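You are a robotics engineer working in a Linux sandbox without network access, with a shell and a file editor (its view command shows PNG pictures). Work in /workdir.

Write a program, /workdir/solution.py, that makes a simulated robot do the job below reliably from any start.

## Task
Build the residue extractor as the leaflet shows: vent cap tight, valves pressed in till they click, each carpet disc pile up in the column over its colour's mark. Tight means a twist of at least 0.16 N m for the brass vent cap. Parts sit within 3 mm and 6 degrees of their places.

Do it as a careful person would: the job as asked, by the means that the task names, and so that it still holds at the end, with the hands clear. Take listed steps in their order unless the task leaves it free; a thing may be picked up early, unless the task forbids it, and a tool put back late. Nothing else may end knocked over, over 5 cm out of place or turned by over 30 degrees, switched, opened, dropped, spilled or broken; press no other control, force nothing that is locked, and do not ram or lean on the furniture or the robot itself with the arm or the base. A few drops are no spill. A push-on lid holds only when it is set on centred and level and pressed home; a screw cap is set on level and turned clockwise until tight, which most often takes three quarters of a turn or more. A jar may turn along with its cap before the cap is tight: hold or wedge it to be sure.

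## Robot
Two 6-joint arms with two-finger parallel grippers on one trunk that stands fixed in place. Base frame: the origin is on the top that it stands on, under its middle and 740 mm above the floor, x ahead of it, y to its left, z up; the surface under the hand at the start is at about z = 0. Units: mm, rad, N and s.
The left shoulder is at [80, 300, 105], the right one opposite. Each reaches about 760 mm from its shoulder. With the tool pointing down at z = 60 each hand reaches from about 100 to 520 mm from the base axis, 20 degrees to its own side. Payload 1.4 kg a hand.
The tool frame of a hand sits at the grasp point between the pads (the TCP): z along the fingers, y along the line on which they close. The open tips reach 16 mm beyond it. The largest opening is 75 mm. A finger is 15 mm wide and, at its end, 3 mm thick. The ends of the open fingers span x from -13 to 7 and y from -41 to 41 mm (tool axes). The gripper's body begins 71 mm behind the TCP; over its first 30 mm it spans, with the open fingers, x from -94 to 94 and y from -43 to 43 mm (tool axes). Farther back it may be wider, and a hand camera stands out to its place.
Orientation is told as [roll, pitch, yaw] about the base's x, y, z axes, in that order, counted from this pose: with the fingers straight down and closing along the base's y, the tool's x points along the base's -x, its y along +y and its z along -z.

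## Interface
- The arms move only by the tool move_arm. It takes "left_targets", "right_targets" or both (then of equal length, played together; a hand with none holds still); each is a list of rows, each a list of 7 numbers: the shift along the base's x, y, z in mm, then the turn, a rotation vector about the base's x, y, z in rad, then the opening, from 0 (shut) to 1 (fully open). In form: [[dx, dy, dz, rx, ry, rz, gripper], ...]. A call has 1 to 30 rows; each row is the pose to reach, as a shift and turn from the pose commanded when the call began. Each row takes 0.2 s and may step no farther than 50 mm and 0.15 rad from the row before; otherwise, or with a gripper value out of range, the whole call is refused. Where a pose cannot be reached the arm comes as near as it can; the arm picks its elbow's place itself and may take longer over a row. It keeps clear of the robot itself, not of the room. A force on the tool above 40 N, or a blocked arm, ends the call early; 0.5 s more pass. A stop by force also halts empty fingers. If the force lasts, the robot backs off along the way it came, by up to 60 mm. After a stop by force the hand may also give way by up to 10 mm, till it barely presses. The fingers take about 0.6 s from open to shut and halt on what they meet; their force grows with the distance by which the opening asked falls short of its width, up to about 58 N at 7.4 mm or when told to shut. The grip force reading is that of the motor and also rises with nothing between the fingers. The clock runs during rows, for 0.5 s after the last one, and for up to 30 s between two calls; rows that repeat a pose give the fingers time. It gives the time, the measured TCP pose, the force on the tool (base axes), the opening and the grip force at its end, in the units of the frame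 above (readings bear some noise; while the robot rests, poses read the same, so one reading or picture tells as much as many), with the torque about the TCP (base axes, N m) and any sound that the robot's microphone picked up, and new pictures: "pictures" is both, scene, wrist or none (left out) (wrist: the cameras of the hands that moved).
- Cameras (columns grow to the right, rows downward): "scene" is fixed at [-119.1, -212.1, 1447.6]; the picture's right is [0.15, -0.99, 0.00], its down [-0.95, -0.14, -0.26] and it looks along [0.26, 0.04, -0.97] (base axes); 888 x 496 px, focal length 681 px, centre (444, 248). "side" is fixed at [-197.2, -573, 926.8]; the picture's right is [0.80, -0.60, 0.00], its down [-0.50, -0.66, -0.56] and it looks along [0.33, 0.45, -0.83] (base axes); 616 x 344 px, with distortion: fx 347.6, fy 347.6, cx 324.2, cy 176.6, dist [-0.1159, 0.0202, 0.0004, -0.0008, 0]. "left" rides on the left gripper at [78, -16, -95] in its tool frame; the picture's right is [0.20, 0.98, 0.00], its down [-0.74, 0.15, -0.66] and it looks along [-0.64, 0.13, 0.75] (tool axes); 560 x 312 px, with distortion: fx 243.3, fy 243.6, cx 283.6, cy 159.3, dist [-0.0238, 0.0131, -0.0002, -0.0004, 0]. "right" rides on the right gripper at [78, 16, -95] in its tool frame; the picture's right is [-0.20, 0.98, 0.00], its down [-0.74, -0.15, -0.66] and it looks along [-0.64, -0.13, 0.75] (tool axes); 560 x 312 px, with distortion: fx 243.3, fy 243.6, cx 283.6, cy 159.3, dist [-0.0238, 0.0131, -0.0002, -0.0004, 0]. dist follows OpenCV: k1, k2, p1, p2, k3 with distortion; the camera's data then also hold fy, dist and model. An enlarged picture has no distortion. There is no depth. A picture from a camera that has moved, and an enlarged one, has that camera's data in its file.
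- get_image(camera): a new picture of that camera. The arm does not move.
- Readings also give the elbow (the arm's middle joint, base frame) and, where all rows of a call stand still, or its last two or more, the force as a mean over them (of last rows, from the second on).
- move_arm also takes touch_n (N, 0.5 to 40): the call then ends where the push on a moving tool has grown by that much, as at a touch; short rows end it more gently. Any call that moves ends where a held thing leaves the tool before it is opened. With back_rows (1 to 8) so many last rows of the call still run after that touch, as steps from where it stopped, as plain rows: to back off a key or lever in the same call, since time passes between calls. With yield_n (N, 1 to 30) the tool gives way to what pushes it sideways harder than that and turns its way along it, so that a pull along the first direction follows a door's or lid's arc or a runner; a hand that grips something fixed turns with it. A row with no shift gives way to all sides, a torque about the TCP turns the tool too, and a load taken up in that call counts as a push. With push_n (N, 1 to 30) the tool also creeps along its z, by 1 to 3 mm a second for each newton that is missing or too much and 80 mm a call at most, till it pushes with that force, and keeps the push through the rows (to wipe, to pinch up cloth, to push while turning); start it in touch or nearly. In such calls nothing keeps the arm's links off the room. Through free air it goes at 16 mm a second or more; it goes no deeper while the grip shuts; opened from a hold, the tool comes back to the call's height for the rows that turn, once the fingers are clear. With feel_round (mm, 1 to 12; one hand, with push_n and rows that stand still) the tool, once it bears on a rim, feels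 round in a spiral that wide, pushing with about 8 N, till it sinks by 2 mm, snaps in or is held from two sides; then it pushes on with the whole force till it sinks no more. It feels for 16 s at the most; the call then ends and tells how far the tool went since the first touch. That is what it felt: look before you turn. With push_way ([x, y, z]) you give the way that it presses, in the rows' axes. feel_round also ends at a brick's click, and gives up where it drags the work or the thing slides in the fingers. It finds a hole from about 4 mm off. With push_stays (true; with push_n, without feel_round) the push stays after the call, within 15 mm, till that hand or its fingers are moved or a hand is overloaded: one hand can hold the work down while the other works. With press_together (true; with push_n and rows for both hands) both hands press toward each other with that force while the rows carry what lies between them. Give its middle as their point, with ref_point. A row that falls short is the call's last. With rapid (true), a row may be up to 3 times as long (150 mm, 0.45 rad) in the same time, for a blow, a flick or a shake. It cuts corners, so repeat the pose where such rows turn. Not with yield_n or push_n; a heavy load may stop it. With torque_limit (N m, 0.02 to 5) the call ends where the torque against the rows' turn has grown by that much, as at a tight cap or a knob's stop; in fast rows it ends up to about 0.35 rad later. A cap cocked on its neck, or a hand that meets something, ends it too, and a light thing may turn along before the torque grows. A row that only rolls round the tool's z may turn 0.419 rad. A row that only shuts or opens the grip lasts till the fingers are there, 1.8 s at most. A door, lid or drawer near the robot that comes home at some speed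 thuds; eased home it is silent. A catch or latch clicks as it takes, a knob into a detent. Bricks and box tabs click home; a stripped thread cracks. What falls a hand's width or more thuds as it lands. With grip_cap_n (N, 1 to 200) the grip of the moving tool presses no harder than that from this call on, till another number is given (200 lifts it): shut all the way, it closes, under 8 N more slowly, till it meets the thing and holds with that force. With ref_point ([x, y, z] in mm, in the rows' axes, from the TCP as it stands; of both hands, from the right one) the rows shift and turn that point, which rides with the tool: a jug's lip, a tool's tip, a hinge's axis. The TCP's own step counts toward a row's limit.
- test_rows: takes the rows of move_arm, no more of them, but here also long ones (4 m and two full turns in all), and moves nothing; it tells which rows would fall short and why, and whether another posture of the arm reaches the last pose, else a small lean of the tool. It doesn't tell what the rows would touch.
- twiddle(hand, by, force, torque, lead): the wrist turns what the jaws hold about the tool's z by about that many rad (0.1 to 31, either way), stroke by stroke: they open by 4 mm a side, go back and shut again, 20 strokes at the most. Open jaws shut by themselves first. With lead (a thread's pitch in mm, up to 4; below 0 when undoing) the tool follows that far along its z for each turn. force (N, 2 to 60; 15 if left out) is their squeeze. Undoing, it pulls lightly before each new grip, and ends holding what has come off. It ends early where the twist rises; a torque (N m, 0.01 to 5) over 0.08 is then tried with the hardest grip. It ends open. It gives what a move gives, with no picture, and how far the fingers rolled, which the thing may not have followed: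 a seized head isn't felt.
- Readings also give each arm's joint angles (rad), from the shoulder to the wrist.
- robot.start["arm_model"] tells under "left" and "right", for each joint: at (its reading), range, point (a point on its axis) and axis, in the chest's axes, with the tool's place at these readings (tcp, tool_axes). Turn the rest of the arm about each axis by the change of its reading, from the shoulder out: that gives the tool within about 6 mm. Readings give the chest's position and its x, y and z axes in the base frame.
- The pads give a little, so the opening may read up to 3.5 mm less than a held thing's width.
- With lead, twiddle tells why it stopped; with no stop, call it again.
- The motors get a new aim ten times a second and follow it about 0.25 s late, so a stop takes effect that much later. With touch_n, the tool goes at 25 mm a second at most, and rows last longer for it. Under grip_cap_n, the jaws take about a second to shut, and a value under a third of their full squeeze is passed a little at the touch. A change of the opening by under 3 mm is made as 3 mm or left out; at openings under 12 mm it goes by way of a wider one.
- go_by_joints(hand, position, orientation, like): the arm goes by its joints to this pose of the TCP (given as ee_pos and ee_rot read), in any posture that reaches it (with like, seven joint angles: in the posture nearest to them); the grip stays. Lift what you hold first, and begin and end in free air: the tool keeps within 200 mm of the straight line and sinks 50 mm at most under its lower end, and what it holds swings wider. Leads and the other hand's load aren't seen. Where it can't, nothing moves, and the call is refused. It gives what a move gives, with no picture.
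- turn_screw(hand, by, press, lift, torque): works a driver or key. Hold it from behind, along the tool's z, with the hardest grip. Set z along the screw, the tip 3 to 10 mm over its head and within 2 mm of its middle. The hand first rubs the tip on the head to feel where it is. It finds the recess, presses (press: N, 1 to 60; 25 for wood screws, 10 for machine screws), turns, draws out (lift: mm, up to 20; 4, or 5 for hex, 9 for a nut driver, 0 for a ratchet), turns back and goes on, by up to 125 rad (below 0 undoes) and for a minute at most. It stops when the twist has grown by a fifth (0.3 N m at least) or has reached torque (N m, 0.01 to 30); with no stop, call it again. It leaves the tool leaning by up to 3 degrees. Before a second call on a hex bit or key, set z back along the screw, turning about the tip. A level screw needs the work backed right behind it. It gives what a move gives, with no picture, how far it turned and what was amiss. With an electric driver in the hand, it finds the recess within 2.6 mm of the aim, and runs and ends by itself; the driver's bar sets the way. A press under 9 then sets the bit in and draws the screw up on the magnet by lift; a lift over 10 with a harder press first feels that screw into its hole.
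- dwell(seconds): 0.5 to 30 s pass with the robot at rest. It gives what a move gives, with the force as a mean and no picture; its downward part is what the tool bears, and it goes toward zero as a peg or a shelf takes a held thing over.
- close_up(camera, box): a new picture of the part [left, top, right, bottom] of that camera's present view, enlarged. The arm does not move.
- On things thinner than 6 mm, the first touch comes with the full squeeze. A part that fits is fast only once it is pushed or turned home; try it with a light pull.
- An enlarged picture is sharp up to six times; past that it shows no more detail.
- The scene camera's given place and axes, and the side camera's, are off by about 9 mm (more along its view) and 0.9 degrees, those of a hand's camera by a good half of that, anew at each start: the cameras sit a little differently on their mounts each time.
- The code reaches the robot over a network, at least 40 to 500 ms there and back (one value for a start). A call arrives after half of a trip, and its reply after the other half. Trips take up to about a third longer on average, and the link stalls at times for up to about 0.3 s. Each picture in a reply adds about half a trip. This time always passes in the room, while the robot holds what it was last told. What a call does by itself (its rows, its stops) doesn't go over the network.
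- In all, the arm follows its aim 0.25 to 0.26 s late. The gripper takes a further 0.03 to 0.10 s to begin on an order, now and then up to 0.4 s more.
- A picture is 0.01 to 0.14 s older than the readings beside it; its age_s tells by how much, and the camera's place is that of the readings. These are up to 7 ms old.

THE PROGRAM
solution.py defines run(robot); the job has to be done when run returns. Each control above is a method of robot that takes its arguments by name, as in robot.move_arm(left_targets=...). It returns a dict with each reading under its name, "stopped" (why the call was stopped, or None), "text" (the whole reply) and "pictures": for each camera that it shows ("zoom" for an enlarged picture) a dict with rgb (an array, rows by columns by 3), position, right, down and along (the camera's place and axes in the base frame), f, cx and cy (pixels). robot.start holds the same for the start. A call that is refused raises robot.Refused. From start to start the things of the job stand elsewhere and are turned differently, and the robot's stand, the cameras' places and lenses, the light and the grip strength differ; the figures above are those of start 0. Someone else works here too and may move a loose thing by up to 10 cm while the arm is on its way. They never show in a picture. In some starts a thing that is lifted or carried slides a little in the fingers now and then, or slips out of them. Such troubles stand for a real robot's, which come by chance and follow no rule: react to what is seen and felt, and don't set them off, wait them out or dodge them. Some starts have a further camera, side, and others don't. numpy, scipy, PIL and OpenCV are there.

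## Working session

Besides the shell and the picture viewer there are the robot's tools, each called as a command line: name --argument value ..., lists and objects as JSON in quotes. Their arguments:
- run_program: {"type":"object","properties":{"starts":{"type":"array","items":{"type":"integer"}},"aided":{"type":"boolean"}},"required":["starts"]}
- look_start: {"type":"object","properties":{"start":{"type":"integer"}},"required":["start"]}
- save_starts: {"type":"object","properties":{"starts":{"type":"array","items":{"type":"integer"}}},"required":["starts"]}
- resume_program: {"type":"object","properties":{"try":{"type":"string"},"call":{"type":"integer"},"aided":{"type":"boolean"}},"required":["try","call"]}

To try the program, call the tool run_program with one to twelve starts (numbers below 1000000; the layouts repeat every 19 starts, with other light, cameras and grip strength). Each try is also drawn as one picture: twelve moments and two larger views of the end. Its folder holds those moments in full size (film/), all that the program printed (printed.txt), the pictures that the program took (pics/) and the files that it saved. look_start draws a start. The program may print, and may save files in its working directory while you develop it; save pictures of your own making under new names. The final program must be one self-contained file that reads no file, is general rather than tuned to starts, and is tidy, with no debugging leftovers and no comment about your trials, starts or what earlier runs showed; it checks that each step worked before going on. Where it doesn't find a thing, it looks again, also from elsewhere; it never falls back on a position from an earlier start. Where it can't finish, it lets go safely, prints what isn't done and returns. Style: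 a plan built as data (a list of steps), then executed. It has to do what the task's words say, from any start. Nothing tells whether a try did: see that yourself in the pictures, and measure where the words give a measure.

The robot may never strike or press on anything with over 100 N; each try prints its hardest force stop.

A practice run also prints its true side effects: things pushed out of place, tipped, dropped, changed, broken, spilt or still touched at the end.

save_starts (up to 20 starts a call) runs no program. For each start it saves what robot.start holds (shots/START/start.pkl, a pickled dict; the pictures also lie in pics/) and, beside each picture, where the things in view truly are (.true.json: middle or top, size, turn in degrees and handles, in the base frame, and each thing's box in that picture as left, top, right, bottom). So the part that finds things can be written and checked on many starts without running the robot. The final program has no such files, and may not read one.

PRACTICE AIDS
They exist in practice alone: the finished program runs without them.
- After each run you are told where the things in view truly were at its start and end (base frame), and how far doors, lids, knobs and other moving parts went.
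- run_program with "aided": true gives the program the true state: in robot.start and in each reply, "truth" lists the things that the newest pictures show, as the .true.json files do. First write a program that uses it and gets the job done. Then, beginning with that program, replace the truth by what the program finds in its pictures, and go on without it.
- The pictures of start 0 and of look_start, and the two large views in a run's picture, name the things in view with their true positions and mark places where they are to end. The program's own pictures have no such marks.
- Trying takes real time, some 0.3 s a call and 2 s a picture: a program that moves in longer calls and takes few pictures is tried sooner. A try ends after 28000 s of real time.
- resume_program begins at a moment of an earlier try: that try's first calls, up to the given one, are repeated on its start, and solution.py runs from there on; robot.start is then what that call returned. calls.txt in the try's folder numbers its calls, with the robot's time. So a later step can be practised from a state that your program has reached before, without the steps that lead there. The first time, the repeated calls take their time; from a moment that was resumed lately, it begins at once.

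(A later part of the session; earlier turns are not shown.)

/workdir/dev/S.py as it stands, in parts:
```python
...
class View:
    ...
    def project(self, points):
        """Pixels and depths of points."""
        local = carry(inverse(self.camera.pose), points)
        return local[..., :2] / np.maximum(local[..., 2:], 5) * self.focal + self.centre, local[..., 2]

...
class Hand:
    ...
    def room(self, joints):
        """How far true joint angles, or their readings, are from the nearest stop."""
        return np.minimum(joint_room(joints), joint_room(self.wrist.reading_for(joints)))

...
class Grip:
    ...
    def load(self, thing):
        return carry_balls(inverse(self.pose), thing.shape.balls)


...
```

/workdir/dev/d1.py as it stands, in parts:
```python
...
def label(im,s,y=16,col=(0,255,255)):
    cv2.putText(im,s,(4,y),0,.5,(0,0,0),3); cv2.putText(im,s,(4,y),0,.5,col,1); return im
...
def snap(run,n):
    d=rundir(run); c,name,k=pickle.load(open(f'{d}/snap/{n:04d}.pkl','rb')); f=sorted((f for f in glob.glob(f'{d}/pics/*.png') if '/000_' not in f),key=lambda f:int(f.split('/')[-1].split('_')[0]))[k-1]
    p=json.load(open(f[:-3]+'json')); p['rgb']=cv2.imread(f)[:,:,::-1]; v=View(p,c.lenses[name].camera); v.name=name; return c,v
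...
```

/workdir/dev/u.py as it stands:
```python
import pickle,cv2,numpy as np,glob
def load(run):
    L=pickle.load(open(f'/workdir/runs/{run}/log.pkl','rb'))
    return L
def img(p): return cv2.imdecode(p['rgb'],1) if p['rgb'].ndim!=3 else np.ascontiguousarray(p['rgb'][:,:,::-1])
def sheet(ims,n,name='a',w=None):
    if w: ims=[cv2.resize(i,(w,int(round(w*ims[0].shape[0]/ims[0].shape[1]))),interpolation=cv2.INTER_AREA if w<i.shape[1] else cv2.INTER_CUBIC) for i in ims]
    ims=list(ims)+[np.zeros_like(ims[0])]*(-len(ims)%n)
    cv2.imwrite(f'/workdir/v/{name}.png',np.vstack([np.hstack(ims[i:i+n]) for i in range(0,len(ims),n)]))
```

```bash
cd /workdir; cat src/p6*; cat src/p9*
```

```text
# --------------------------------------------------------- searching a picture

RESTING_TILTS = {"valve": (90, 0, 180), "column": (0, 82, 180), "vial": (0, 90),
                 "disc": (0, 180, 90), "cap": (0, 180, 90)}
COLOURFUL = ("valve", "disc", "cap")
SPOTS = np.array([(x, y, 0.0) for x in range(-20, 800, 20) for y in range(-940, 760, 20)
                  if math.hypot(x - 60, abs(y) - 300) < 720])


def resting(kind, tilt, yaw=0.0):
    """The pose of a part that rests on the table with its middle over the origin."""
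    shape, pose = SHAPES[kind], turn(2, yaw) @ turn(1, math.radians(tilt))
    x, y, _ = carry(pose, shape.middle)
    return shifted(pose, (-x, -y, -carry(pose, shape.corners)[:, 2].min()))


def overhead(view, spots, height, grain):
    """The view as if its camera looked straight down: a shift on the table is one in it."""
    low, high = spots[:, :2].min(0), spots[:, :2].max(0)
    size = ((high - low) / grain).astype(int) + 1
    flat = np.mgrid[:size[0], :size[1]].T * grain * [1, -1] + [low[0], high[1]]
    pixels, depths = view.project(np.dstack([flat, np.full(flat.shape[:2], height)]))
    source = cv2.GaussianBlur(view.image, (0, 0), 0.4 * grain * view.scale(spots.mean(0)))
    centre = (view.eye[:2] - flat[0, 0]) * [1, -1] / grain + 0.5
    top = View({"rgb": sample(source, pixels), "f": (view.eye[2] - height) / grain, "cx": centre[0], "cy": centre[1]},
               SimpleNamespace(pose=frame(view.eye, np.diag([1.0, -1.0, -1.0]))))
    top.level(1)[1][~view.inside(pixels) | (depths < 20)] = 0
    return top


def busy_spots(view, spots, kind):
    """Those of the spots near which the picture has edges and, if the part has them, colours."""
    image, ways, _ = view.level(2)
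    sign = norm(ways, axis=2) > 0.5
    if kind in COLOURFUL:
        balanced = image / view.camera.white + 1
        sign &= np.ptp(balanced, axis=2) > 0.17 * balanced.max(2)
    size = 2 * int(8 * view.scale(spots.mean(0))) + 1
    share = cv2.blur(sign.astype(np.float32), (size, size))
    return spots[sample(share, view.project(spots + UP * 10)[0][None] / 2)[0] > 0.02]


def likely_poses(view, kind, spots):
    """Resting poses near the spots, those first at which the part's edges match best."""
    shape, found = SHAPES[kind], []
    grain, border = float(np.clip(shape.radius / 28, 0.9, 4)), shape.radius * 1.6 + 25
    for tilt in RESTING_TILTS.get(kind, (0,)):
        height = carry(resting(kind, tilt), shape.middle)[2]
        top = overhead(view, np.vstack([spots - border, spots + border]), height, grain)
        reach = float(np.clip(1.3 * grain * (view.eye[2] - height) / height, 20, 40 * grain))
        period = np.pi if kind in ("rack", "lid", "plate", "strip") else 2 * np.pi
        upright = kind in RESTING_TILTS and tilt % 180 == 0
        yaws = np.linspace(0, period, 1 if upright else int(period * shape.radius / grain / 4), endpoint=False)
        rests = [resting(kind, tilt, yaw) for yaw in yaws if kind != "leaflet" or math.cos(yaw) > 0.2]
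        blocks = (spots - spots.min(0)) // (2 * reach)
        for block in np.unique(blocks, axis=0):
            near = spots[(blocks == block).all(1)]
            place, steps = (near.min(0) + near.max(0)) / 2, int((np.ptp(near, axis=0).max() / 2 + 14) / grain)
            maps = []
            for rest in rests:
                trace = Trace(top, shape, shifted(rest, place), NOTHING, 3.0, 50, cropped=False)
                scores = shift_scores(top.level(1)[1], trace.pixels, trace.normals, steps)
                maps.append(scores * min(1, len(trace) / 25))
            for value, x, y in peaks(np.max(maps, axis=0), 3, 6):
                rest = rests[int(np.argmax([scores[y, x] for scores in maps]))]
                found.append((value, shifted(rest, place + np.array([x - steps, steps - y, 0]) * grain)))
    return [pose for value, pose in sorted(found, key=lambda item: -item[0]) if value > 0.2]


def chroma(colour):
    return np.asarray(colour, float) / np.mean(colour)


def tint_of(colour):
    """The name of a colour that is given relative to the table around it."""
    name = min(TINTS, key=lambda name: norm(chroma(colour) - chroma(TINTS[name])))
    if name == "grey":
        return "white" if colour.mean() > 1.08 else "dark" if colour.mean() < 0.75 else "grey"
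    return name


def name_piles(colours):
    """Shares the names of the pile colours out among some colours, of which some may be None."""
    def mismatch(names):
        return sum(norm(chroma(colour) - chroma(TINTS[name])) ** 2
                   for colour, name in zip(colours, names) if colour is not None)

    return min(itertools.permutations(PILES, len(colours)), key=mismatch)


def colours_at(view, points, blockers):
    """The colours of those of the points that the view can see."""
    pixels, depths = view.project(points)
    seen = view.inside(pixels) & (depths > 20) & ~blockers.hide(points, view.eye)
    return sample(view.smooth, pixels[None])[0][seen] + 1.0


def table_white(view, blockers):
    """The colour cast of a camera, from the greyest spots of the table ahead."""
    colours = colours_at(view, SPOTS[norm(SPOTS - [300, 0, 0], axis=1) < 420], blockers)
    colours = np.vstack([np.ones(3), colours / colours.mean(1, keepdims=True)])
    return np.median(colours[np.argsort(colours.std(1))[:len(colours) * 2 // 3 + 1]], axis=0)


def bare_table(view, blockers):
    """The spots at which a view shows the grey or blue top of the bench, rather than a wall."""
    grid = np.mgrid[-200:780:20, -960:980:20, 0:1][..., 0].T.astype(float)
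    pixels, depths = view.project(grid)
    colours = (sample(view.smooth, pixels) + 1) / view.camera.white
    seen = view.inside(pixels) & (depths > 50)
    seen[seen] = ~blockers.hide(grid[seen], view.eye)
    level = colours.mean(2)
    tints = colours / level[..., None]
    grey = (norm(tints - 1, axis=2) < 0.06) & (level > 0.45 * np.percentile(np.r_[level[seen], 0], 75))
    table = seen & (grey | (tints[..., 2] - tints[..., 0] > 0.3))
    return grid[cv2.erode(table.astype(np.uint8), np.ones((3, 3), np.uint8), borderValue=0) > 0]


def patch_colours(view, shape, pose, blockers):
    """The colour of each patch of a shape; None where too little of it shows."""
    blockers = Solids.join([blockers, shape.solids.moved(pose).grown(-0.5)])
    angles = np.arange(0, 2 * np.pi, 0.15)
    around = np.c_[np.cos(angles), np.sin(angles), 0 * angles] * (shape.radius + 12)
    table = colours_at(view, around + carry(pose, shape.middle) * [1, 1, 0], blockers)
    light = view.camera.white * (np.median(table.mean(1)) if len(table) > 4 else np.median(view.smooth[::8, ::8]))
    found = []
    for spots, _ in shape.patches:
        points, normals = carry(pose, spots[:, :3]), spots[:, 3:] @ pose[:3, :3].T
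        facing = normals @ unit(view.eye - points.mean(0)) > 0.4
        colours = colours_at(view, points[facing], blockers) if facing.any() else []
        found.append(np.median(colours, axis=0) / light if len(colours) >= 8 else None)
    return found


def colour_checks(view, shape, pose, blockers):
    """For each patch of a shape that shows, whether it has the right colour."""
    colours = patch_colours(view, shape, pose, blockers)
    return [tint_of(colour) in tints for colour, (_, tints) in zip(colours, shape.patches) if colour is not None]


def has_its_colours(view, shape, pose, blockers):
    return set(colour_checks(view, shape, pose, blockers)) == {True}
# -------------------------------------------------------------- the work cell

LEAST_MERIT = {"vial": 0.33, "base": 0.36, "plate": 0.36, "strip": 0.45, "lid": 0.35}
DOUBT = np.array([4.0, 4.0, 4.0, 0.04, 0.04, 0.04])
ON_TABLE = [3, 3, 0.25, 0.015, 0.015, 0.08]
IN_FINGERS = [1.2, 0.4, 1.2, 0.015, 0.05, 0.015]


class Thing(Node):
    """A part or a fixture on the table, and the directions from which it has been seen."""

    def __init__(self, estimator, kind, pose, sigmas):
        self.kind, self.sights, self.misses, self.visits, self.pile = kind, [], 0, 0, None
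        super().__init__(estimator, pose, sigmas, None, self.shape.middle)

    @property
    def shape(self):
        return SHAPES[self.kind]

    @property
    def solids(self):
        return self.shape.solids.moved(self.pose)

    @property
    def points(self):
        return carry(self.pose, self.shape.balls[:, :3])

    @property
    def small(self):
        return self.kind in RESTING_TILTS

    @property
    def held(self):
        return isinstance(self.parent, Wrist)

    @property
    def confirmed(self):
        """Whether it was put where it is, or has been seen from two sides, once from near by."""
        return bool(self.parent) or any(angle_between(a, b) > 0.3 and min(norm(a), norm(b)) < 560
                                        for a, b in itertools.combinations(self.sights, 2))

    @property
    def suspect(self):
        """Whether it may be an illusion, since two looks from near by have not borne it out."""
        return self.visits >= 2 and not self.confirmed


class Cell:
    """The robot, its cameras and what is known of the things around it."""

    def __init__(self, robot):
        self.robot, self.filter, self.room, self.sounds = robot, Filter(), Room(), ""
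        self.things = [Thing(self.filter, "foot", frame(arm_root(side) * [1, 1, 0]), [0.6] * 3 + [0.003] * 3)
                       for side in SIDES.values()]
        self.hands = [Hand(self, name) for name in SIDES]
        self.lenses = {hand.name: hand.lens for hand in self.hands}
        self.fixed = [name for name in ("scene", "side") if name in robot.start["pictures"]]
        for name in self.fixed:
            picture = robot.start["pictures"][name]
            self.lenses[name] = View(picture, Node(self.filter, camera_pose(picture), [7, 7, 10] + [0.012] * 3))
        for lens in self.lenses.values():
            lens.camera.white = table_white(lens, self.blockers(lens))
        for hand in self.hands:
            balls = np.vstack([arm_balls(hand.side, hand.joints, hand.opening), np.r_[arm_root(hand.side), 200]])
            self.room.widen(balls, balls[:, 3])
            hand.take_aim()

    def other(self, hand):
        return self.hands[1 - self.hands.index(hand)]

    def all_of(self, *kinds):
        return [thing for thing in self.things if thing.kind in kinds]

    def call(self, name, **arguments):
        try:
            reply = getattr(self.robot, name)(**arguments)
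        except self.robot.Refused as refusal:
            raise Trouble(f"{name} was refused: {refusal}") from None
        self.sounds += "".join(line for line in reply["text"].splitlines() if line.startswith("heard"))
        for hand in self.hands:
            if hand.name + "_ee_pos" in reply:
                hand.read(reply)
        return reply

    def heard_click(self):
        return bool(re.search("snap|click", self.sounds))

    def picture(self, name, box=None):
        if box is None:
            return View(self.call("get_image", camera=name)["pictures"][name], self.lenses[name].camera)
        reply = self.call("close_up", camera=name, box=[float(edge) for edge in box])
        return View(reply["pictures"]["zoom"], self.lenses[name].camera)

    def zoom(self, name, points, margin=0.0):
        """A picture enlarged to hold the points and a margin (mm) around them."""
        lens = self.lenses[name]
        pixels = np.clip(lens.project(points)[0], 0, lens.size)
        pad = margin * lens.scale(np.mean(points, 0))
        share = np.clip(((np.ptp(pixels, axis=0) + 2 * pad) / lens.size).max(), 0.18, 1)
        half = lens.size * share / 2
        middle = np.clip((pixels.min(0) + pixels.max(0)) / 2, half, lens.size - half)
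        box = np.clip(np.r_[middle - half, middle + half], 0, np.tile(lens.size, 2))
        return self.picture(name, box if share < 0.85 else None)

    def blockers(self, view, but=(), slack=0.0):
        """The solids that may stand between a camera and some things."""
        groups = [STAND.pick(STAND.heights(view.eye[None]).max(0)[:, 0] > 100).grown(slack / 2)]
        groups += [thing.solids.grown(0.3) for thing in self.things if thing not in but]
        for hand in self.hands:
            if hand.camera is view.camera:
                groups += [hand.fingers_at(hand.pose), ball_solids(link_balls(joint_frames(hand.side, hand.joints))[:9])]
            else:
                groups.append(hand.solids_at(hand.joints).grown(slack))
        return Solids.join(groups)

    def share_in_sight(self, view, thing):
        """How much of a thing's outline a view has in sight."""
        whole = Trace(view, thing.shape, thing.pose, NOTHING, 2.0, 100, cropped=False)
        seen = view.inside(whole.pixels) & ~self.blockers(view, [thing]).hide(whole.points, view.eye)
        return seen.sum() / max(len(whole), 20)

    def fit(self, view, thing, doubt=0.0, shift=0.0):
        prior = self.filter.relation(thing, view.camera, thing.centre)[1] + np.diag(np.square(doubt * DOUBT))
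        return fit_shape(view, thing.shape, thing.pose @ frame((shift, 0, 0)), prior, self.blockers(view, [thing]))

    def miscounted(self, view, thing, merit):
        """Moves a loose lid or rack on by one of its like stations if it fits clearly better there."""
        if thing.kind not in ("lid", "rack") or isinstance(thing.parent, Thing) or merit > 0.62:
            return False
        best, shift = max((self.fit(view, thing, 1.0, shift).merit, shift) for shift in (-PITCH, PITCH))
        if best < max(merit + 0.1, 0.5):
            return False
        thing.put(thing.pose @ frame((shift, 0, 0)), IN_FINGERS if thing.held else ON_TABLE, thing.parent)
        return True

    def convinces(self, view, thing, fit, least):
        if fit.merit < max(least, LEAST_MERIT.get(thing.kind, 0.4)) or fit.surprise > 45:
            return False
        if thing.kind == "disc":
            return fit.count >= 15 and all(colour_checks(view, thing.shape, fit.pose, self.blockers(view, [thing])))
        return fit.count >= 25

    def overrules(self, view, thing, wide, near):
        """Whether a wider search has found a thing clearly better, and elsewhere in the picture."""
        if (wide.merit < max(near.merit + (0.15 if near.merit > 0.5 else 0.07), 0.44)
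                or thing.held and thing.small and not view.camera.parent):
            return False
        blockers = self.blockers(view, [thing])
        if thing.kind in COLOURFUL and not all(colour_checks(view, thing.shape, wide.pose, blockers)):
            return False
        apart = Trace(view, thing.shape, wide.pose, blockers).offset(near.pose @ inverse(wide.pose))
        return ((thing.small or wide.weakest > 0.35 and wide.count >= 60)
                and (apart > 0.7 or near.merit < 0.4 < wide.merit - 0.2))

    def observe(self, view, thing, least=0.0):
        """Fits a thing in a view. A convincing fit goes into the filter, and its merit is returned.
        If a wider search overrules it, the filter was too sure of itself."""
        near, wide = self.fit(view, thing), self.fit(view, thing, 1.0)
        if self.miscounted(view, thing, wide.merit):
            near = wide = self.fit(view, thing, 1.0)
        fit = wide if self.overrules(view, thing, wide, near) else near
        if not self.convinces(view, thing, fit, least if wide.merit < least else 0.0):
            return 0.0
        if fit is wide:
            self.filter.loosen(thing.slot, np.minimum(thing.sigmas, DOUBT))
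            if view.camera.parent:
                view.camera.parent.loosen()
        self.filter.absorb(thing, view.camera, thing.shape, fit)
        thing.sights = thing.sights[-12:] + [view.eye - thing.centre]
        return fit.merit

    def take_bearings(self, view):
        """Corrects a camera by the large things in its view: all at once, then the clearest first."""
        shares = {thing: self.share_in_sight(view, thing) for thing in self.things
                  if not thing.small and not thing.held}
        order = sorted((thing for thing in shares if shares[thing] > 0.3),
                       key=lambda thing: (thing.kind in ("foot", "strip", "leaflet"), -shares[thing]))
        if len(order) > 1:
            group, anchor = Group(order), order[0]
            prior = self.filter.relation(anchor, view.camera, carry(anchor.pose, group.middle))[1]
            if np.trace(prior[:3, :3]) > 16:
                fit = fit_shape(view, group, anchor.pose, 1.5 * prior, self.blockers(view, order), 5)
                if fit.merit > 0.25 and fit.count > 50:
                    self.filter.absorb(anchor, view.camera, group, fit, 3.0)
        return [thing for thing in order if self.observe(view, thing)]

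    def find_fingers(self, hand, view):
        """Corrects the mount of a hand's camera by where it sees the fingers."""
        shape = finger_shape(round(hand.opening, 1))
        prior = self.filter.relation(hand.wrist, hand.camera, carry(hand.pose, shape.middle))[1]
        fit = fit_shape(view, shape, hand.pose, prior, NOTHING)
        if fit.support > 0.6:
            self.filter.absorb(hand.wrist, hand.camera, shape, fit)

    def travel(self, hand, goal, opening=None, ceiling=0.0):
        """Takes the arm through free air to the given joint angles."""
        width = hand.opening if hand.load else max(hand.opening, opening or 0)
        way = Space(self, hand, ceiling=ceiling).route(hand.joints, goal, width, hand.load_balls)
        if way is None:
            raise Trouble(f"no free path for the {hand.name} arm")
        hand.expect(goal)
        hand.take_aim()
        if opening is not None:
            hand.grip = opening
        path = [hand.joints]
        for joints in way:
            path += list(spaced(path[-1], joints, 0.11))
            path.insert(-1, joints + 0.25 * (path[-2] - joints))
        hand.glide(path[1:] or [goal])

    def parking(self, hand, swivel=PARKED):
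        """The folded posture that is turned outward as far as asked, or as the walls allow."""
        for angle in np.arange(swivel, -0.6, -0.1):
            joints = np.r_[hand.side * angle, FOLDED[1:]]
            if self.room.clearance(arm_balls(hand.side, joints, FULL_OPENING)) > 25:
                break
        return joints

    def park(self, hand, swivel=PARKED):
        """Folds an arm away; if it cannot be, the other one goes out of its way first."""
        goal, other = self.parking(hand, swivel), self.other(hand)
        if np.abs(hand.joints - goal).max() > 0.11:
            try:
                self.travel(hand, goal, ceiling=PARTS_HEIGHT)
            except Trouble:
                self.travel(other, self.parking(other), ceiling=PARTS_HEIGHT)
                self.travel(hand, goal, ceiling=PARTS_HEIGHT)

    def face(self, hand, targets, preference=from_above, postures=()):
        """Takes a hand to where its camera sees most of some points, and tells whether it could."""
        space, point = Space(self, hand, ceiling=PARTS_HEIGHT, postures=postures), targets.mean(0)
        other = self.other(hand)
        screens = Solids.join([STAND, other.solids_at([*postures, other.joints][0])] + [
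            thing.solids for thing in self.things if not thing.small or norm(thing.centre[:2] - point[:2]) > 25])
        joints, eyes, costs = vantages(hand, point)
        costs = costs + preference(joints, (eyes - point) / norm(eyes - point, axis=1, keepdims=True))
        found = []
        for index in np.argsort(costs)[:400]:
            if costs[index] == math.inf or len(found) > 2 and costs[index] > sorted(found)[2][0]:
                break
            hidden = screens.hide(targets + unit(eyes[index] - point) * 3, eyes[index]).mean()
            if hidden < 0.7 and space.clearance(joints[index], FULL_OPENING) > 20:
                found.append((costs[index] + 3 * hidden, index))
        for _, index in sorted(found)[:3]:
            if Space(self, hand, ceiling=PARTS_HEIGHT).route(hand.joints, joints[index], FULL_OPENING):
                with hand.trying(tool_pose(hand.side, joints[index])):
                    self.travel(hand, joints[index], FULL_OPENING, PARTS_HEIGHT)
                return True
        return False
```

```bash
cd /workdir/dev; grep -n "736,-335\|73[0-9],-33[0-9]\|72[0-9],-33\|forget disc\|visit \[ *7[23]" ../runs/032_start302/out.txt | cut -c1-160 | head -30; grep "confirm .* disc\|fit .* disc" ../runs/032_start302/out.txt | awk -F'[][ ]' '$2<230 || ($2>1374 && $2<1680)' | cut -c1-140 | head -70; cat sh.py
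```

```text
25:[12 32s]     sightings vial0.54@[604,-264] disc0.52@[736,-335] disc0.36@[708,-348]
206:[173 337s]     sightings disc0.36@[728,-334]
1223:[1239 1908s]   forget disc@[634,-542,6]
1404:[1405 2162s]   forget disc@[394,-752,7]
1445:[1446 2214s]     sightings disc0.47@[721,-337]
1494:[1490 2298s]   forget disc@[271,-630,10]
1547:[1542 2361s]     sightings disc0.37@[721,-338]
1576:[1574 2415s]   forget disc@[243,-618,11]
1602:[1595 2444s]   forget disc@[326,-713,11]
1668:[1670 2553s]   forget disc@[348,-718,11]
[35 108s]   confirm left disc@[466,-397,6]
[36 108s]       fit left disc m 0.69/0.71 n 159 sur 1 4.2px [ 0.7 -0.5  0.4  0.4  0.2  0.1]
[59 162s]   confirm right disc@[493,-474,6]
[60 162s]       fit right disc m 0.73/0.74 n 108 sur 0 3.3px [ 0.  -0.2  0.4 -0.1  0.3  0. ]
[88 196s]   confirm right disc@[642,-540,6]
[89 196s]       fit right disc m 0.72/0.74 n 167 sur 2 5.3px [-0.1 -1.  -2.6  0.   0.  -0.1]
[1404 2162s]   confirm right disc@[394,-752,7] 0.48
[1489 2298s]   confirm right disc@[271,-630,10] 0.48
[1573 2415s]   confirm right disc@[243,-618,11] 0.48
[1594 2444s]   confirm right disc@[326,-713,11]
[1669 2553s]   confirm right disc@[348,-718,11] 0.48
import sys,glob,cv2,os
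from u import sheet
ims=[]
for a in sys.argv[2:]:
    if 'start' in a: run=glob.glob('/workdir/runs/'+a+'*')[0]; continue
    n=int(a)
    while n>0 and not os.path.exists(f'{run}/dbg/{n:04d}.jpg'): n-=1
    im=cv2.resize(cv2.imread(f'{run}/dbg/{n:04d}.jpg'),(640,357)); cv2.putText(im,str(n),(590,350),0,.5,(0,0,255),1); ims.append(im)
sheet(ims,int(sys.argv[1]))
```

```bash
cd /workdir/dev; python - <<'EOF'
import pickle
L=pickle.load(open('/workdir/runs/032_start302/log.pkl','rb'))
for n in list(range(1824,1836))+list(range(1940,1952)):
    m,k,r=L[n-1]; print(n,m,list(k)[0],len(list(k.values())[0]),r.get('left_ee_pos'),r.get('left_joint angles'),r.get('left_force'),r['stopped'])
EOF
```

```text
1824 close_up camera 5 None None None None
1825 go_by_joints hand 5 [264.7, 433.6, 169.7] [-0.579, -0.55, 0.0, 2.143, 0.871, 1.573, 0.017] [0.3, -0.4, -0.7] None
1826 move_arm right_targets 21 [264.8, 433.6, 169.7] [-0.581, -0.55, 0.0, 2.143, 0.871, 1.573, 0.017] [0.0, -0.4, -0.1] None
1827 go_by_joints hand 4 [264.8, 433.6, 169.7] [-0.581, -0.55, 0.0, 2.143, 0.871, 1.573, 0.017] [-0.7, -1.4, -0.3] None
1828 move_arm left_targets 26 [498.1, 287.7, 340.4] [0.134, 0.246, 0.0, 0.876, 1.351, 1.593, -1.819] [-16.2, -8.0, 4.4] None
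1829 go_by_joints hand 4 [496.3, 288.2, 342.3] [0.136, 0.244, 0.0, 0.869, 1.358, 1.6, -1.812] [-1.0, -1.2, 1.4] None
1830 move_arm left_targets 6 [498.0, 289.0, 338.9] [0.136, 0.251, 0.0, 0.871, 1.36, 1.606, -1.819] [-11.2, -8.5, 9.5] None
1831 go_by_joints hand 4 [496.0, 289.7, 340.3] [0.138, 0.25, 0.0, 0.866, 1.367, 1.616, -1.812] [-2.0, -1.5, -1.2] None
1832 go_by_joints hand 4 [495.8, 289.9, 340.5] [0.14, 0.25, 0.0, 0.866, 1.367, 1.618, -1.812] [-2.3, 0.2, -2.6] None
1833 go_by_joints hand 5 [495.8, 289.9, 340.5] [0.14, 0.25, 0.0, 0.866, 1.367, 1.618, -1.812] [-2.2, 0.4, -2.9] None
1834 go_by_joints hand 4 [495.8, 290.0, 340.6] [0.14, 0.25, 0.0, 0.866, 1.367, 1.618, -1.812] [-0.4, 0.0, -1.3] None
1835 move_arm left_targets 22 [262.7, 430.5, 166.4] [-0.586, -0.564, 0.0, 2.162, 0.869, 1.553, 0.01] [-1.9, -0.3, -0.7] None
1940 go_by_joints hand 5 [261.8, 433.2, 167.0] [-0.595, -0.56, 0.0, 2.157, 0.871, 1.555, 0.003] [0.2, -0.3, -0.7] None
1941 move_arm right_targets 10 [261.8, 433.3, 167.0] [-0.595, -0.56, 0.0, 2.157, 0.871, 1.555, 0.003] [-0.3, 0.4, -0.8] None
1942 get_image camera 5 None None None None
1943 get_image camera 5 None None None None
1944 close_up camera 5 None None None None
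1945 go_by_joints hand 5 [261.8, 433.3, 167.0] [-0.595, -0.56, 0.0, 2.157, 0.871, 1.555, 0.003] [1.0, 0.1, -0.1] None
1946 move_arm right_targets 22 [261.8, 433.4, 167.1] [-0.595, -0.56, 0.0, 2.157, 0.871, 1.555, 0.003] [0.5, -0.2, -0.6] None
1947 go_by_joints hand 4 [261.9, 433.2, 167.1] [-0.597, -0.56, 0.0, 2.157, 0.871, 1.553, 0.003] [0.0, -1.5, -1.5] None
1948 move_arm left_targets 30 [490.3, 312.4, 226.6] [0.016, -0.075, 0.0, 1.784, 0.611, 1.426, -1.546] [2.7, -0.9, 0.1] stopped in row 30 (left hand): the force on the tool passed its limit at 40 N (the readings are from after the stop); the commanded pose is now the measured one
1949 go_by_joints hand 4 [489.1, 311.2, 224.9] [0.019, -0.075, 0.0, 1.784, 0.616, 1.426, -1.543] [-0.2, 0.2, 0.6] None
1950 go_by_joints hand 5 [489.1, 311.5, 224.9] [0.019, -0.075, 0.0, 1.784, 0.616, 1.426, -1.543] [-0.3, -0.9, -0.4] None
1951 go_by_joints hand 4 [489.1, 311.2, 224.8] [0.019, -0.075, 0.0, 1.784, 0.616, 1.426, -1.543] [-0.3, 0.2, 0.0] None
```

```bash
cd /workdir/dev; python sh.py 3 032_start302 2 12 18 173 1405 1446 1490 1542 1670
```

```text
[ WARN:0@0.006] global loadsave.cpp:275 findDecoder imread_('/workdir/runs/032_start302/dbg/0000.jpg'): can't open/read file: check file path/integrity
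Traceback (most recent call last):
  File "/workdir/dev/sh.py", line 8, in <module>
    im=cv2.resize(cv2.imread(f'{run}/dbg/{n:04d}.jpg'),(640,357)); cv2.putText(im,str(n),(590,350),0,.5,(0,0,255),1); ims.append(im)
cv2.error: OpenCV(4.12.0) /io/opencv/modules/imgproc/src/resize.cpp:4208: error: (-215:Assertion failed) !ssize.empty() in function 'resize'
```

View /workdir/v/a.png

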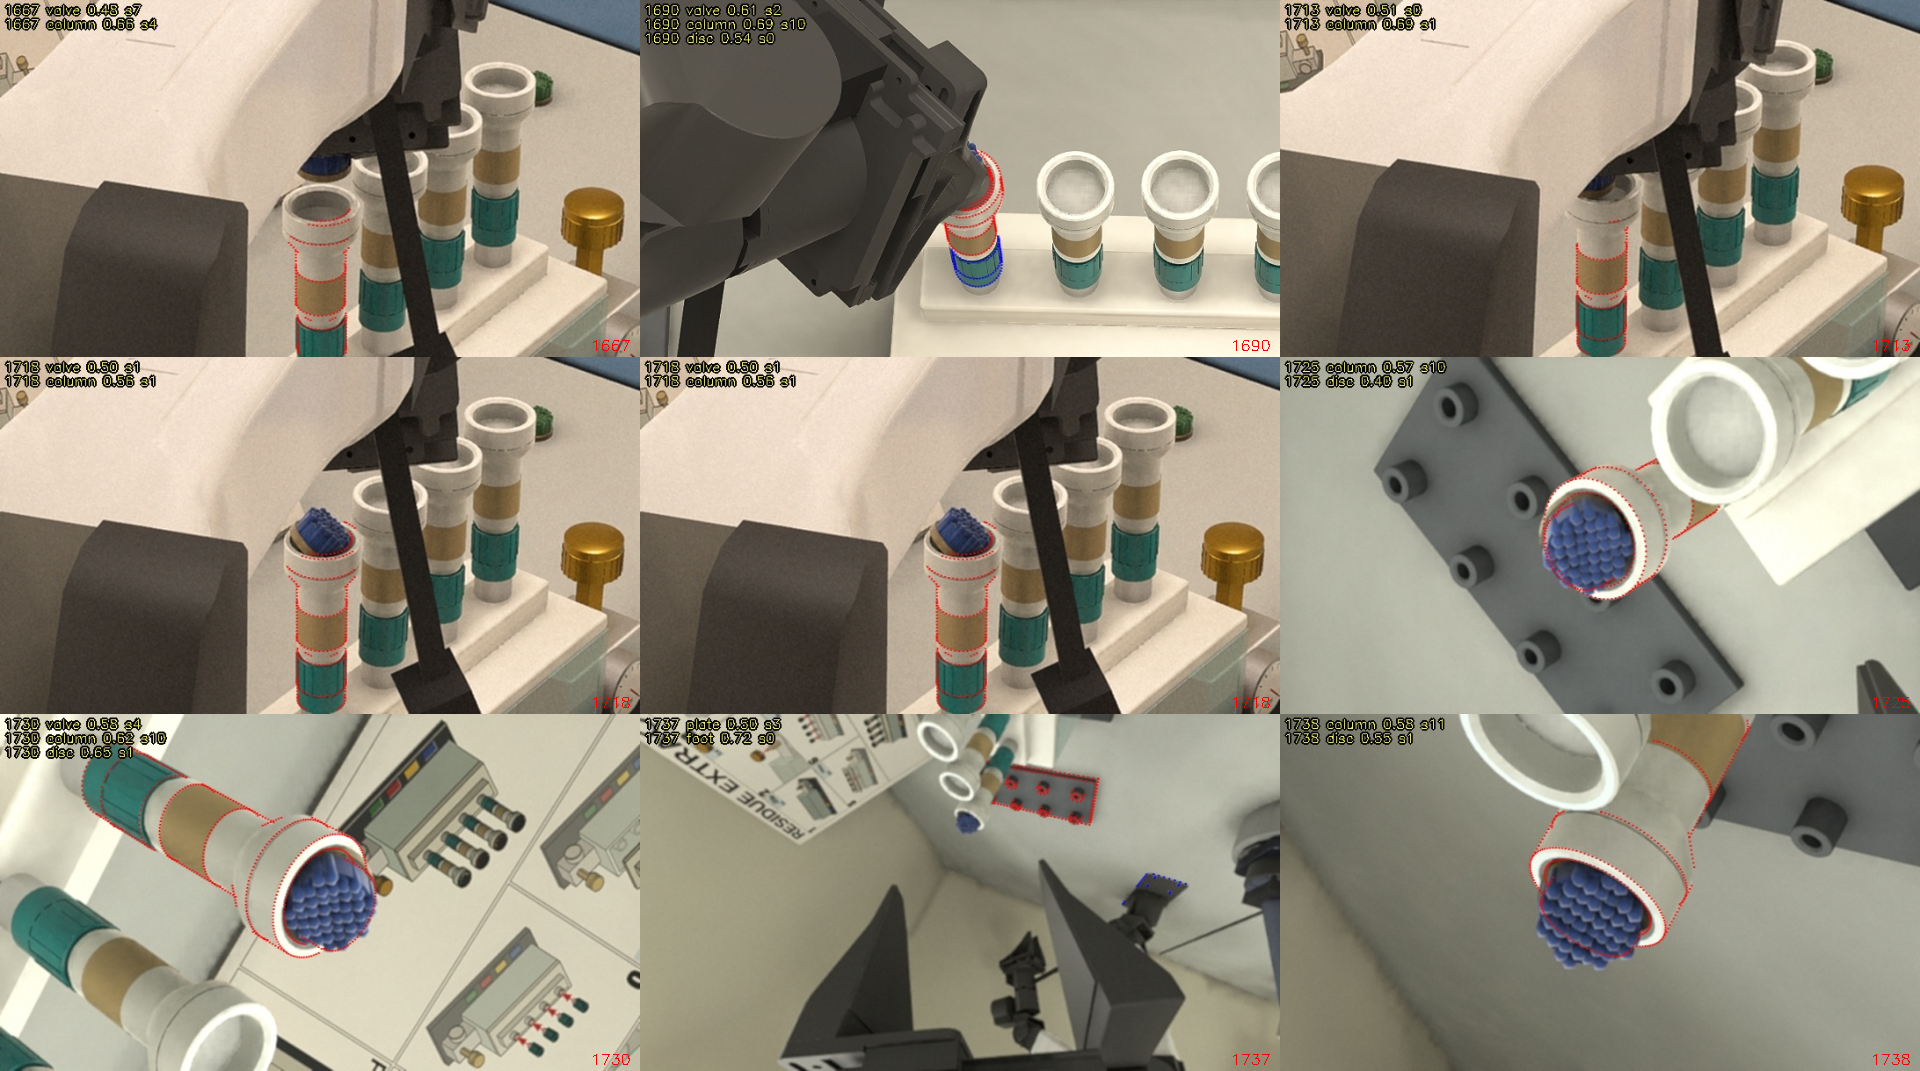

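```bash
cd /workdir/dev; python sh.py 3 032_start302 12 18 19 173 1405 1446 1490 1542 1670
```

```text
(no output)
```

View /workdir/v/a.png

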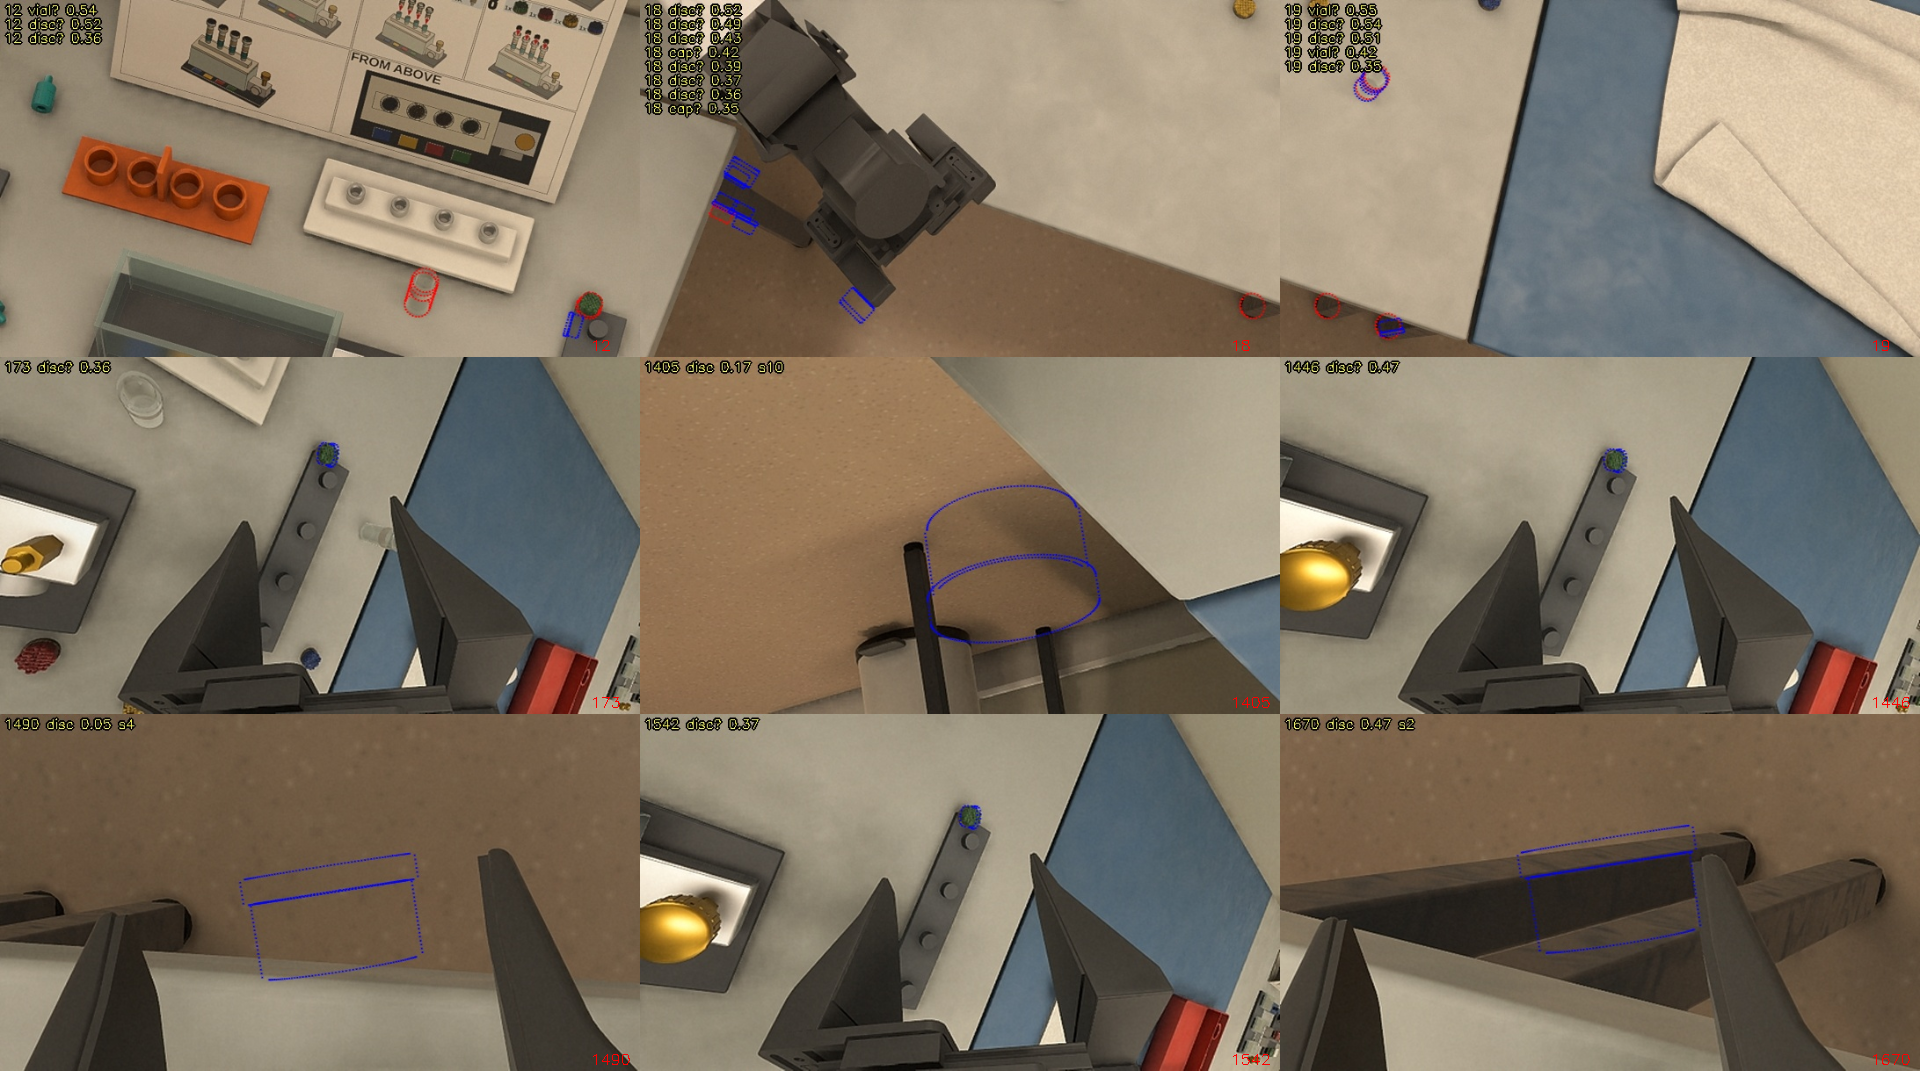

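```bash
cd /workdir/dev; cat ../src/p3*|head -130; cat > t135.py <<'EOF'
from d1 import *
import sys
ims=[]
for d in sorted(glob.glob('/workdir/runs/032*')):
    J=pickle.load(open(sorted(glob.glob(d+'/cp/*.pkl'))[-1],'rb')); c=J.cell
    f=glob.glob(d+'/pics/000_scene.png')
    n=min(int(x[-8:-4]) for x in glob.glob(d+'/snap/*.pkl')); cc,v=snap(d.split('/')[-1],n)
    im=np.ascontiguousarray(v.image[:,:,::-1]); H=c.room.corners
    P=v.project(np.c_[H,np.zeros(len(H))])[0]; cv2.polylines(im,[P.astype(np.int32)],True,(0,0,255),2); label(im,d[-3:]+' '+v.name); ims.append(cv2.resize(im,(640,357)))
sheet(ims,3)
EOF
python t135.py
```

```text
# ------------------------------------------------------------------- parts
# A part's frame lies in the middle of its underside, z up as it is installed.

STATIONS, PITCH = (-60, -20, 20, 60), 40
SLAB, DECK = 7.9, 16.2
TANK_RIM = 88.0
STUB = (140.0, 0.0, 92.7)
RACK_FLOOR, RACK_RIM = 3.7, 25.7
LID_LIP, LID_PLATE, LID_RIDGE, PORT_TOP = 7.9, 13.9, 28.2, 41.0
VALVE_SPIGOT, VALVE_TOP = 11.0, 34.0
CUP_FLOOR, CUP_RIM = 58.1, 67.0

TINTS = {"blue": (0.58, 0.66, 1), "yellow": (1, 0.81, 0.38), "red": (1, 0.48, 0.46), "green": (0.75, 1, 0.71),
         "teal": (0.4, 0.98, 1), "tan": (1, 0.86, 0.65), "orange": (1, 0.46, 0.2), "grey": (1, 1, 1)}
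PILES = ("blue", "yellow", "red", "green")
NEUTRAL = ("white", "grey", "dark")


def base_shape():
    shape = Shape().block((-104, 165), (-67.5, 43.3), (0, DECK))
    shape.block((96.2, 158), (-19.4, 19.4), (DECK, 50.5)).box((105, 150), (-38, -19), (DECK, 57.3))
    shape.frame_of_box((-96, 96), (-37, 37), (DECK, TANK_RIM))
    shape.rectangle((-90, 90), (-31, 31), TANK_RIM)
    for sign in (-1, 1):
        shape.box((-96, 96), (31 * sign, 37 * sign), (DECK, TANK_RIM))
        shape.box((90 * sign, 96 * sign), (-37, 37), (DECK, TANK_RIM))
    for x in STATIONS:
        shape.rectangle((x - 13.1, x + 13.1), (-62.1, -43.9), DECK)
        shape.flat_patch(tuple(TINTS) + NEUTRAL, (x - 9, x + 9), (-59, -48), DECK)
    shape.flat_patch(("dark", "grey"), (85, 160), (-64, -46), DECK)
    return shape.turned((6.6, 50.5), (6.6, 81.3), (3.8, 81.3), (3.8, STUB[2]), at=STUB[:2])


def rack_shape():
    shape = Shape().block((-88.9, 88.9), (-29.8, 29.8), (0, RACK_FLOOR))
    shape.block((-2.8, 2.8), (-13.4, 13.4), (RACK_FLOOR, 62))
    for x in STATIONS:
        shape.turned((14.7, RACK_FLOOR), (14.7, RACK_RIM), at=(x, 0))
        shape.rings((14.7, RACK_FLOOR), (14.3, RACK_RIM), (11.4, RACK_RIM), at=(x, 0))
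    return shape.flat_patch(("orange", "red"), (-82, 82), (-24, 24), RACK_FLOOR)


def lid_shape():
    shape = Shape().block((-95.9, 95.9), (-36.9, 36.9), (LID_LIP, LID_PLATE))
    shape.block((-83.4, 83.4), (-13.8, 13.8), (LID_PLATE, LID_RIDGE))
    shape.box((-89, 89), (-30, 30), (0, LID_LIP)).rectangle((-89, 89), (-30, 30), 0)
    for x in STATIONS:
        shape.turned((7.8, LID_RIDGE), (7.8, PORT_TOP), at=(x, 0))
        shape.rings((7.8, LID_RIDGE), (7.7, PORT_TOP - 0.3), (5.3, PORT_TOP), at=(x, 0))
    return shape.flat_patch(("white",), (-90, 90), (-31, 31), LID_PLATE)


def valve_shape():
    shape = Shape().turned((3.9, 1.5), (3.9, VALVE_SPIGOT), (9.4, VALVE_SPIGOT), (9.5, VALVE_TOP))
    shape.round_patch(("teal",), (9.5, 15), (9.5, 22), (9.5, 29))
    shape.round_patch(("teal",), (7, VALVE_TOP), facing=1).round_patch(("teal",), (7, VALVE_SPIGOT), facing=-1)
    return shape.rings((2.6, 0), (9.4, VALVE_SPIGOT), (9.6, 19), (9.5, VALVE_TOP), (4.9, VALVE_TOP))


def column_shape():
    shape = Shape().turned((3.4, 1), (3.4, 13), (9.5, 19), (9.5, 47.4), (14.4, 54.6), (14.4, CUP_RIM))
    shape.round_patch(("tan",), (9.5, 26), (9.5, 33)).round_patch(NEUTRAL, (14.4, 59), (14.4, 63))
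    shape.round_patch(("white", "grey"), (12.8, CUP_RIM), facing=1)
    return shape.rings((3, 0), (9.5, 21.3), (9.5, 37.5), (14.4, CUP_FLOOR), (14.4, CUP_RIM), (11.2, CUP_RIM))


def vial_shape():
    shape = Shape().turned((11, 0), (11, 36.4), opaque=False).turned((11, 36.4), (11, 47.5))
    shape.turned((11, 47.5), (11, 56), opaque=False)
    shape.round_patch(NEUTRAL, (11, 12), (11, 24), (11, 42)).round_patch(NEUTRAL, (4, 56), (8, 56), facing=1)
    return shape.rings((11, 0), (11, 36.4), (11, 47.5), (11, 56))


def disc_shape():
    shape = Shape(0.65).turned((10.5, 0), (10.5, 3), (9.7, 3), (9.7, 12)).box((-6, 6), (-6, 6), (12, 13), opaque=False)
    shape.round_patch(PILES, (3, 12), (6.5, 12), facing=1)
    shape.round_patch(PILES + ("tan", "dark"), (9.7, 6), (9.7, 9.5))
    shape.round_patch(("tan",), (3, 0), (7, 0), facing=-1)
    return shape.rings((9.7, 3)).rim(10.5, 0, -1).rim(10.5, 3, 1).rim(9.4, 12, 1)


def cap_shape():
    shape = Shape().turned((13.7, 0), (13.6, 16.6))
    brass = ("yellow", "tan", "orange")
    shape.round_patch(brass, (6, 16.6), (11, 16.6), facing=1).round_patch(brass, (13.7, 4), (13.7, 10))
    shape.round_patch(brass, (9, 0), (12, 0), facing=-1)
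    return shape.rings((13.7, 0), (13.7, 12.9), (13.5, 16.6), (10.5, 0), (5, 0))


def plate_shape():
    shape = Shape().block((-102.6, 102.6), (-50.2, 50.2), (0, SLAB))
    for at in itertools.product((-81, -27, 27, 81), (-28.2, 28.2)):
        shape.turned((8.8, SLAB), (8.8, 20.9), at=at).rings((8.8, 20.9), (4.4, 20.9), at=at)
    return shape.flat_patch(("dark",), (-95, 95), (-12, 12), SLAB)


def strip_shape():
    shape = Shape().block((-102.6, 102.6), (-22.4, 22.4), (0, SLAB))
    for x in (-81, -27, 27, 81):
        shape.turned((7.9, SLAB), (7.9, 16.5), at=(x, 0)).rings((7.9, 16.5), at=(x, 0))
    return shape.flat_patch(("dark", "grey"), (-96, 96), (-17, 17), SLAB)


def leaflet_shape():
    """A board that leans back from its lower edge, with all that may be behind it."""
    board, shape = turn(1, -np.pi / 3), Shape()
    for corners in ([(300, 214), (0, 214), (0, -214), (300, -214)], [(96, 203), (96, -203)], [(7, 0), (272, 0)],
                    [(184, 203), (184, -203)], [(11, -17), (11, -184), (80, -184), (80, -17), (11, -17)]):
        shape.line(*carry(board, [(v, u, 0) for v, u in corners]))
    shape.flat_patch(("white", "grey", "tan"), (15, 85), (150, 195), 0, board)
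    shape.flat_patch(("dark",), (14, 34), (-178, -150), 0, board)
    return shape.bulk([(x, y, z) for x, z in ((1, 0), (153, 264), (165, 264), (165, 0)) for y in (-215, 215)])


def foot_shape():
    shape = Shape().box((-35, 35), (-100, 100), (0, 2)).line((35, -92, 1), (35, 92, 1))
    for sign in (-1, 1):
        shape.line((-28, 100 * sign, 1), (27, 100 * sign, 1))
    for at in itertools.product((-20, 20), (-90, -50, 50, 90)):
        shape.rings((2.8, 2), at=at)
    return shape


SHAPES = {"base": base_shape(), "rack": rack_shape(), "lid": lid_shape(), "valve": valve_shape(),
          "column": column_shape(), "vial": vial_shape(), "disc": disc_shape(), "cap": cap_shape(),
          "plate": plate_shape(), "strip": strip_shape(), "leaflet": leaflet_shape(),
          "foot": foot_shape()}
```

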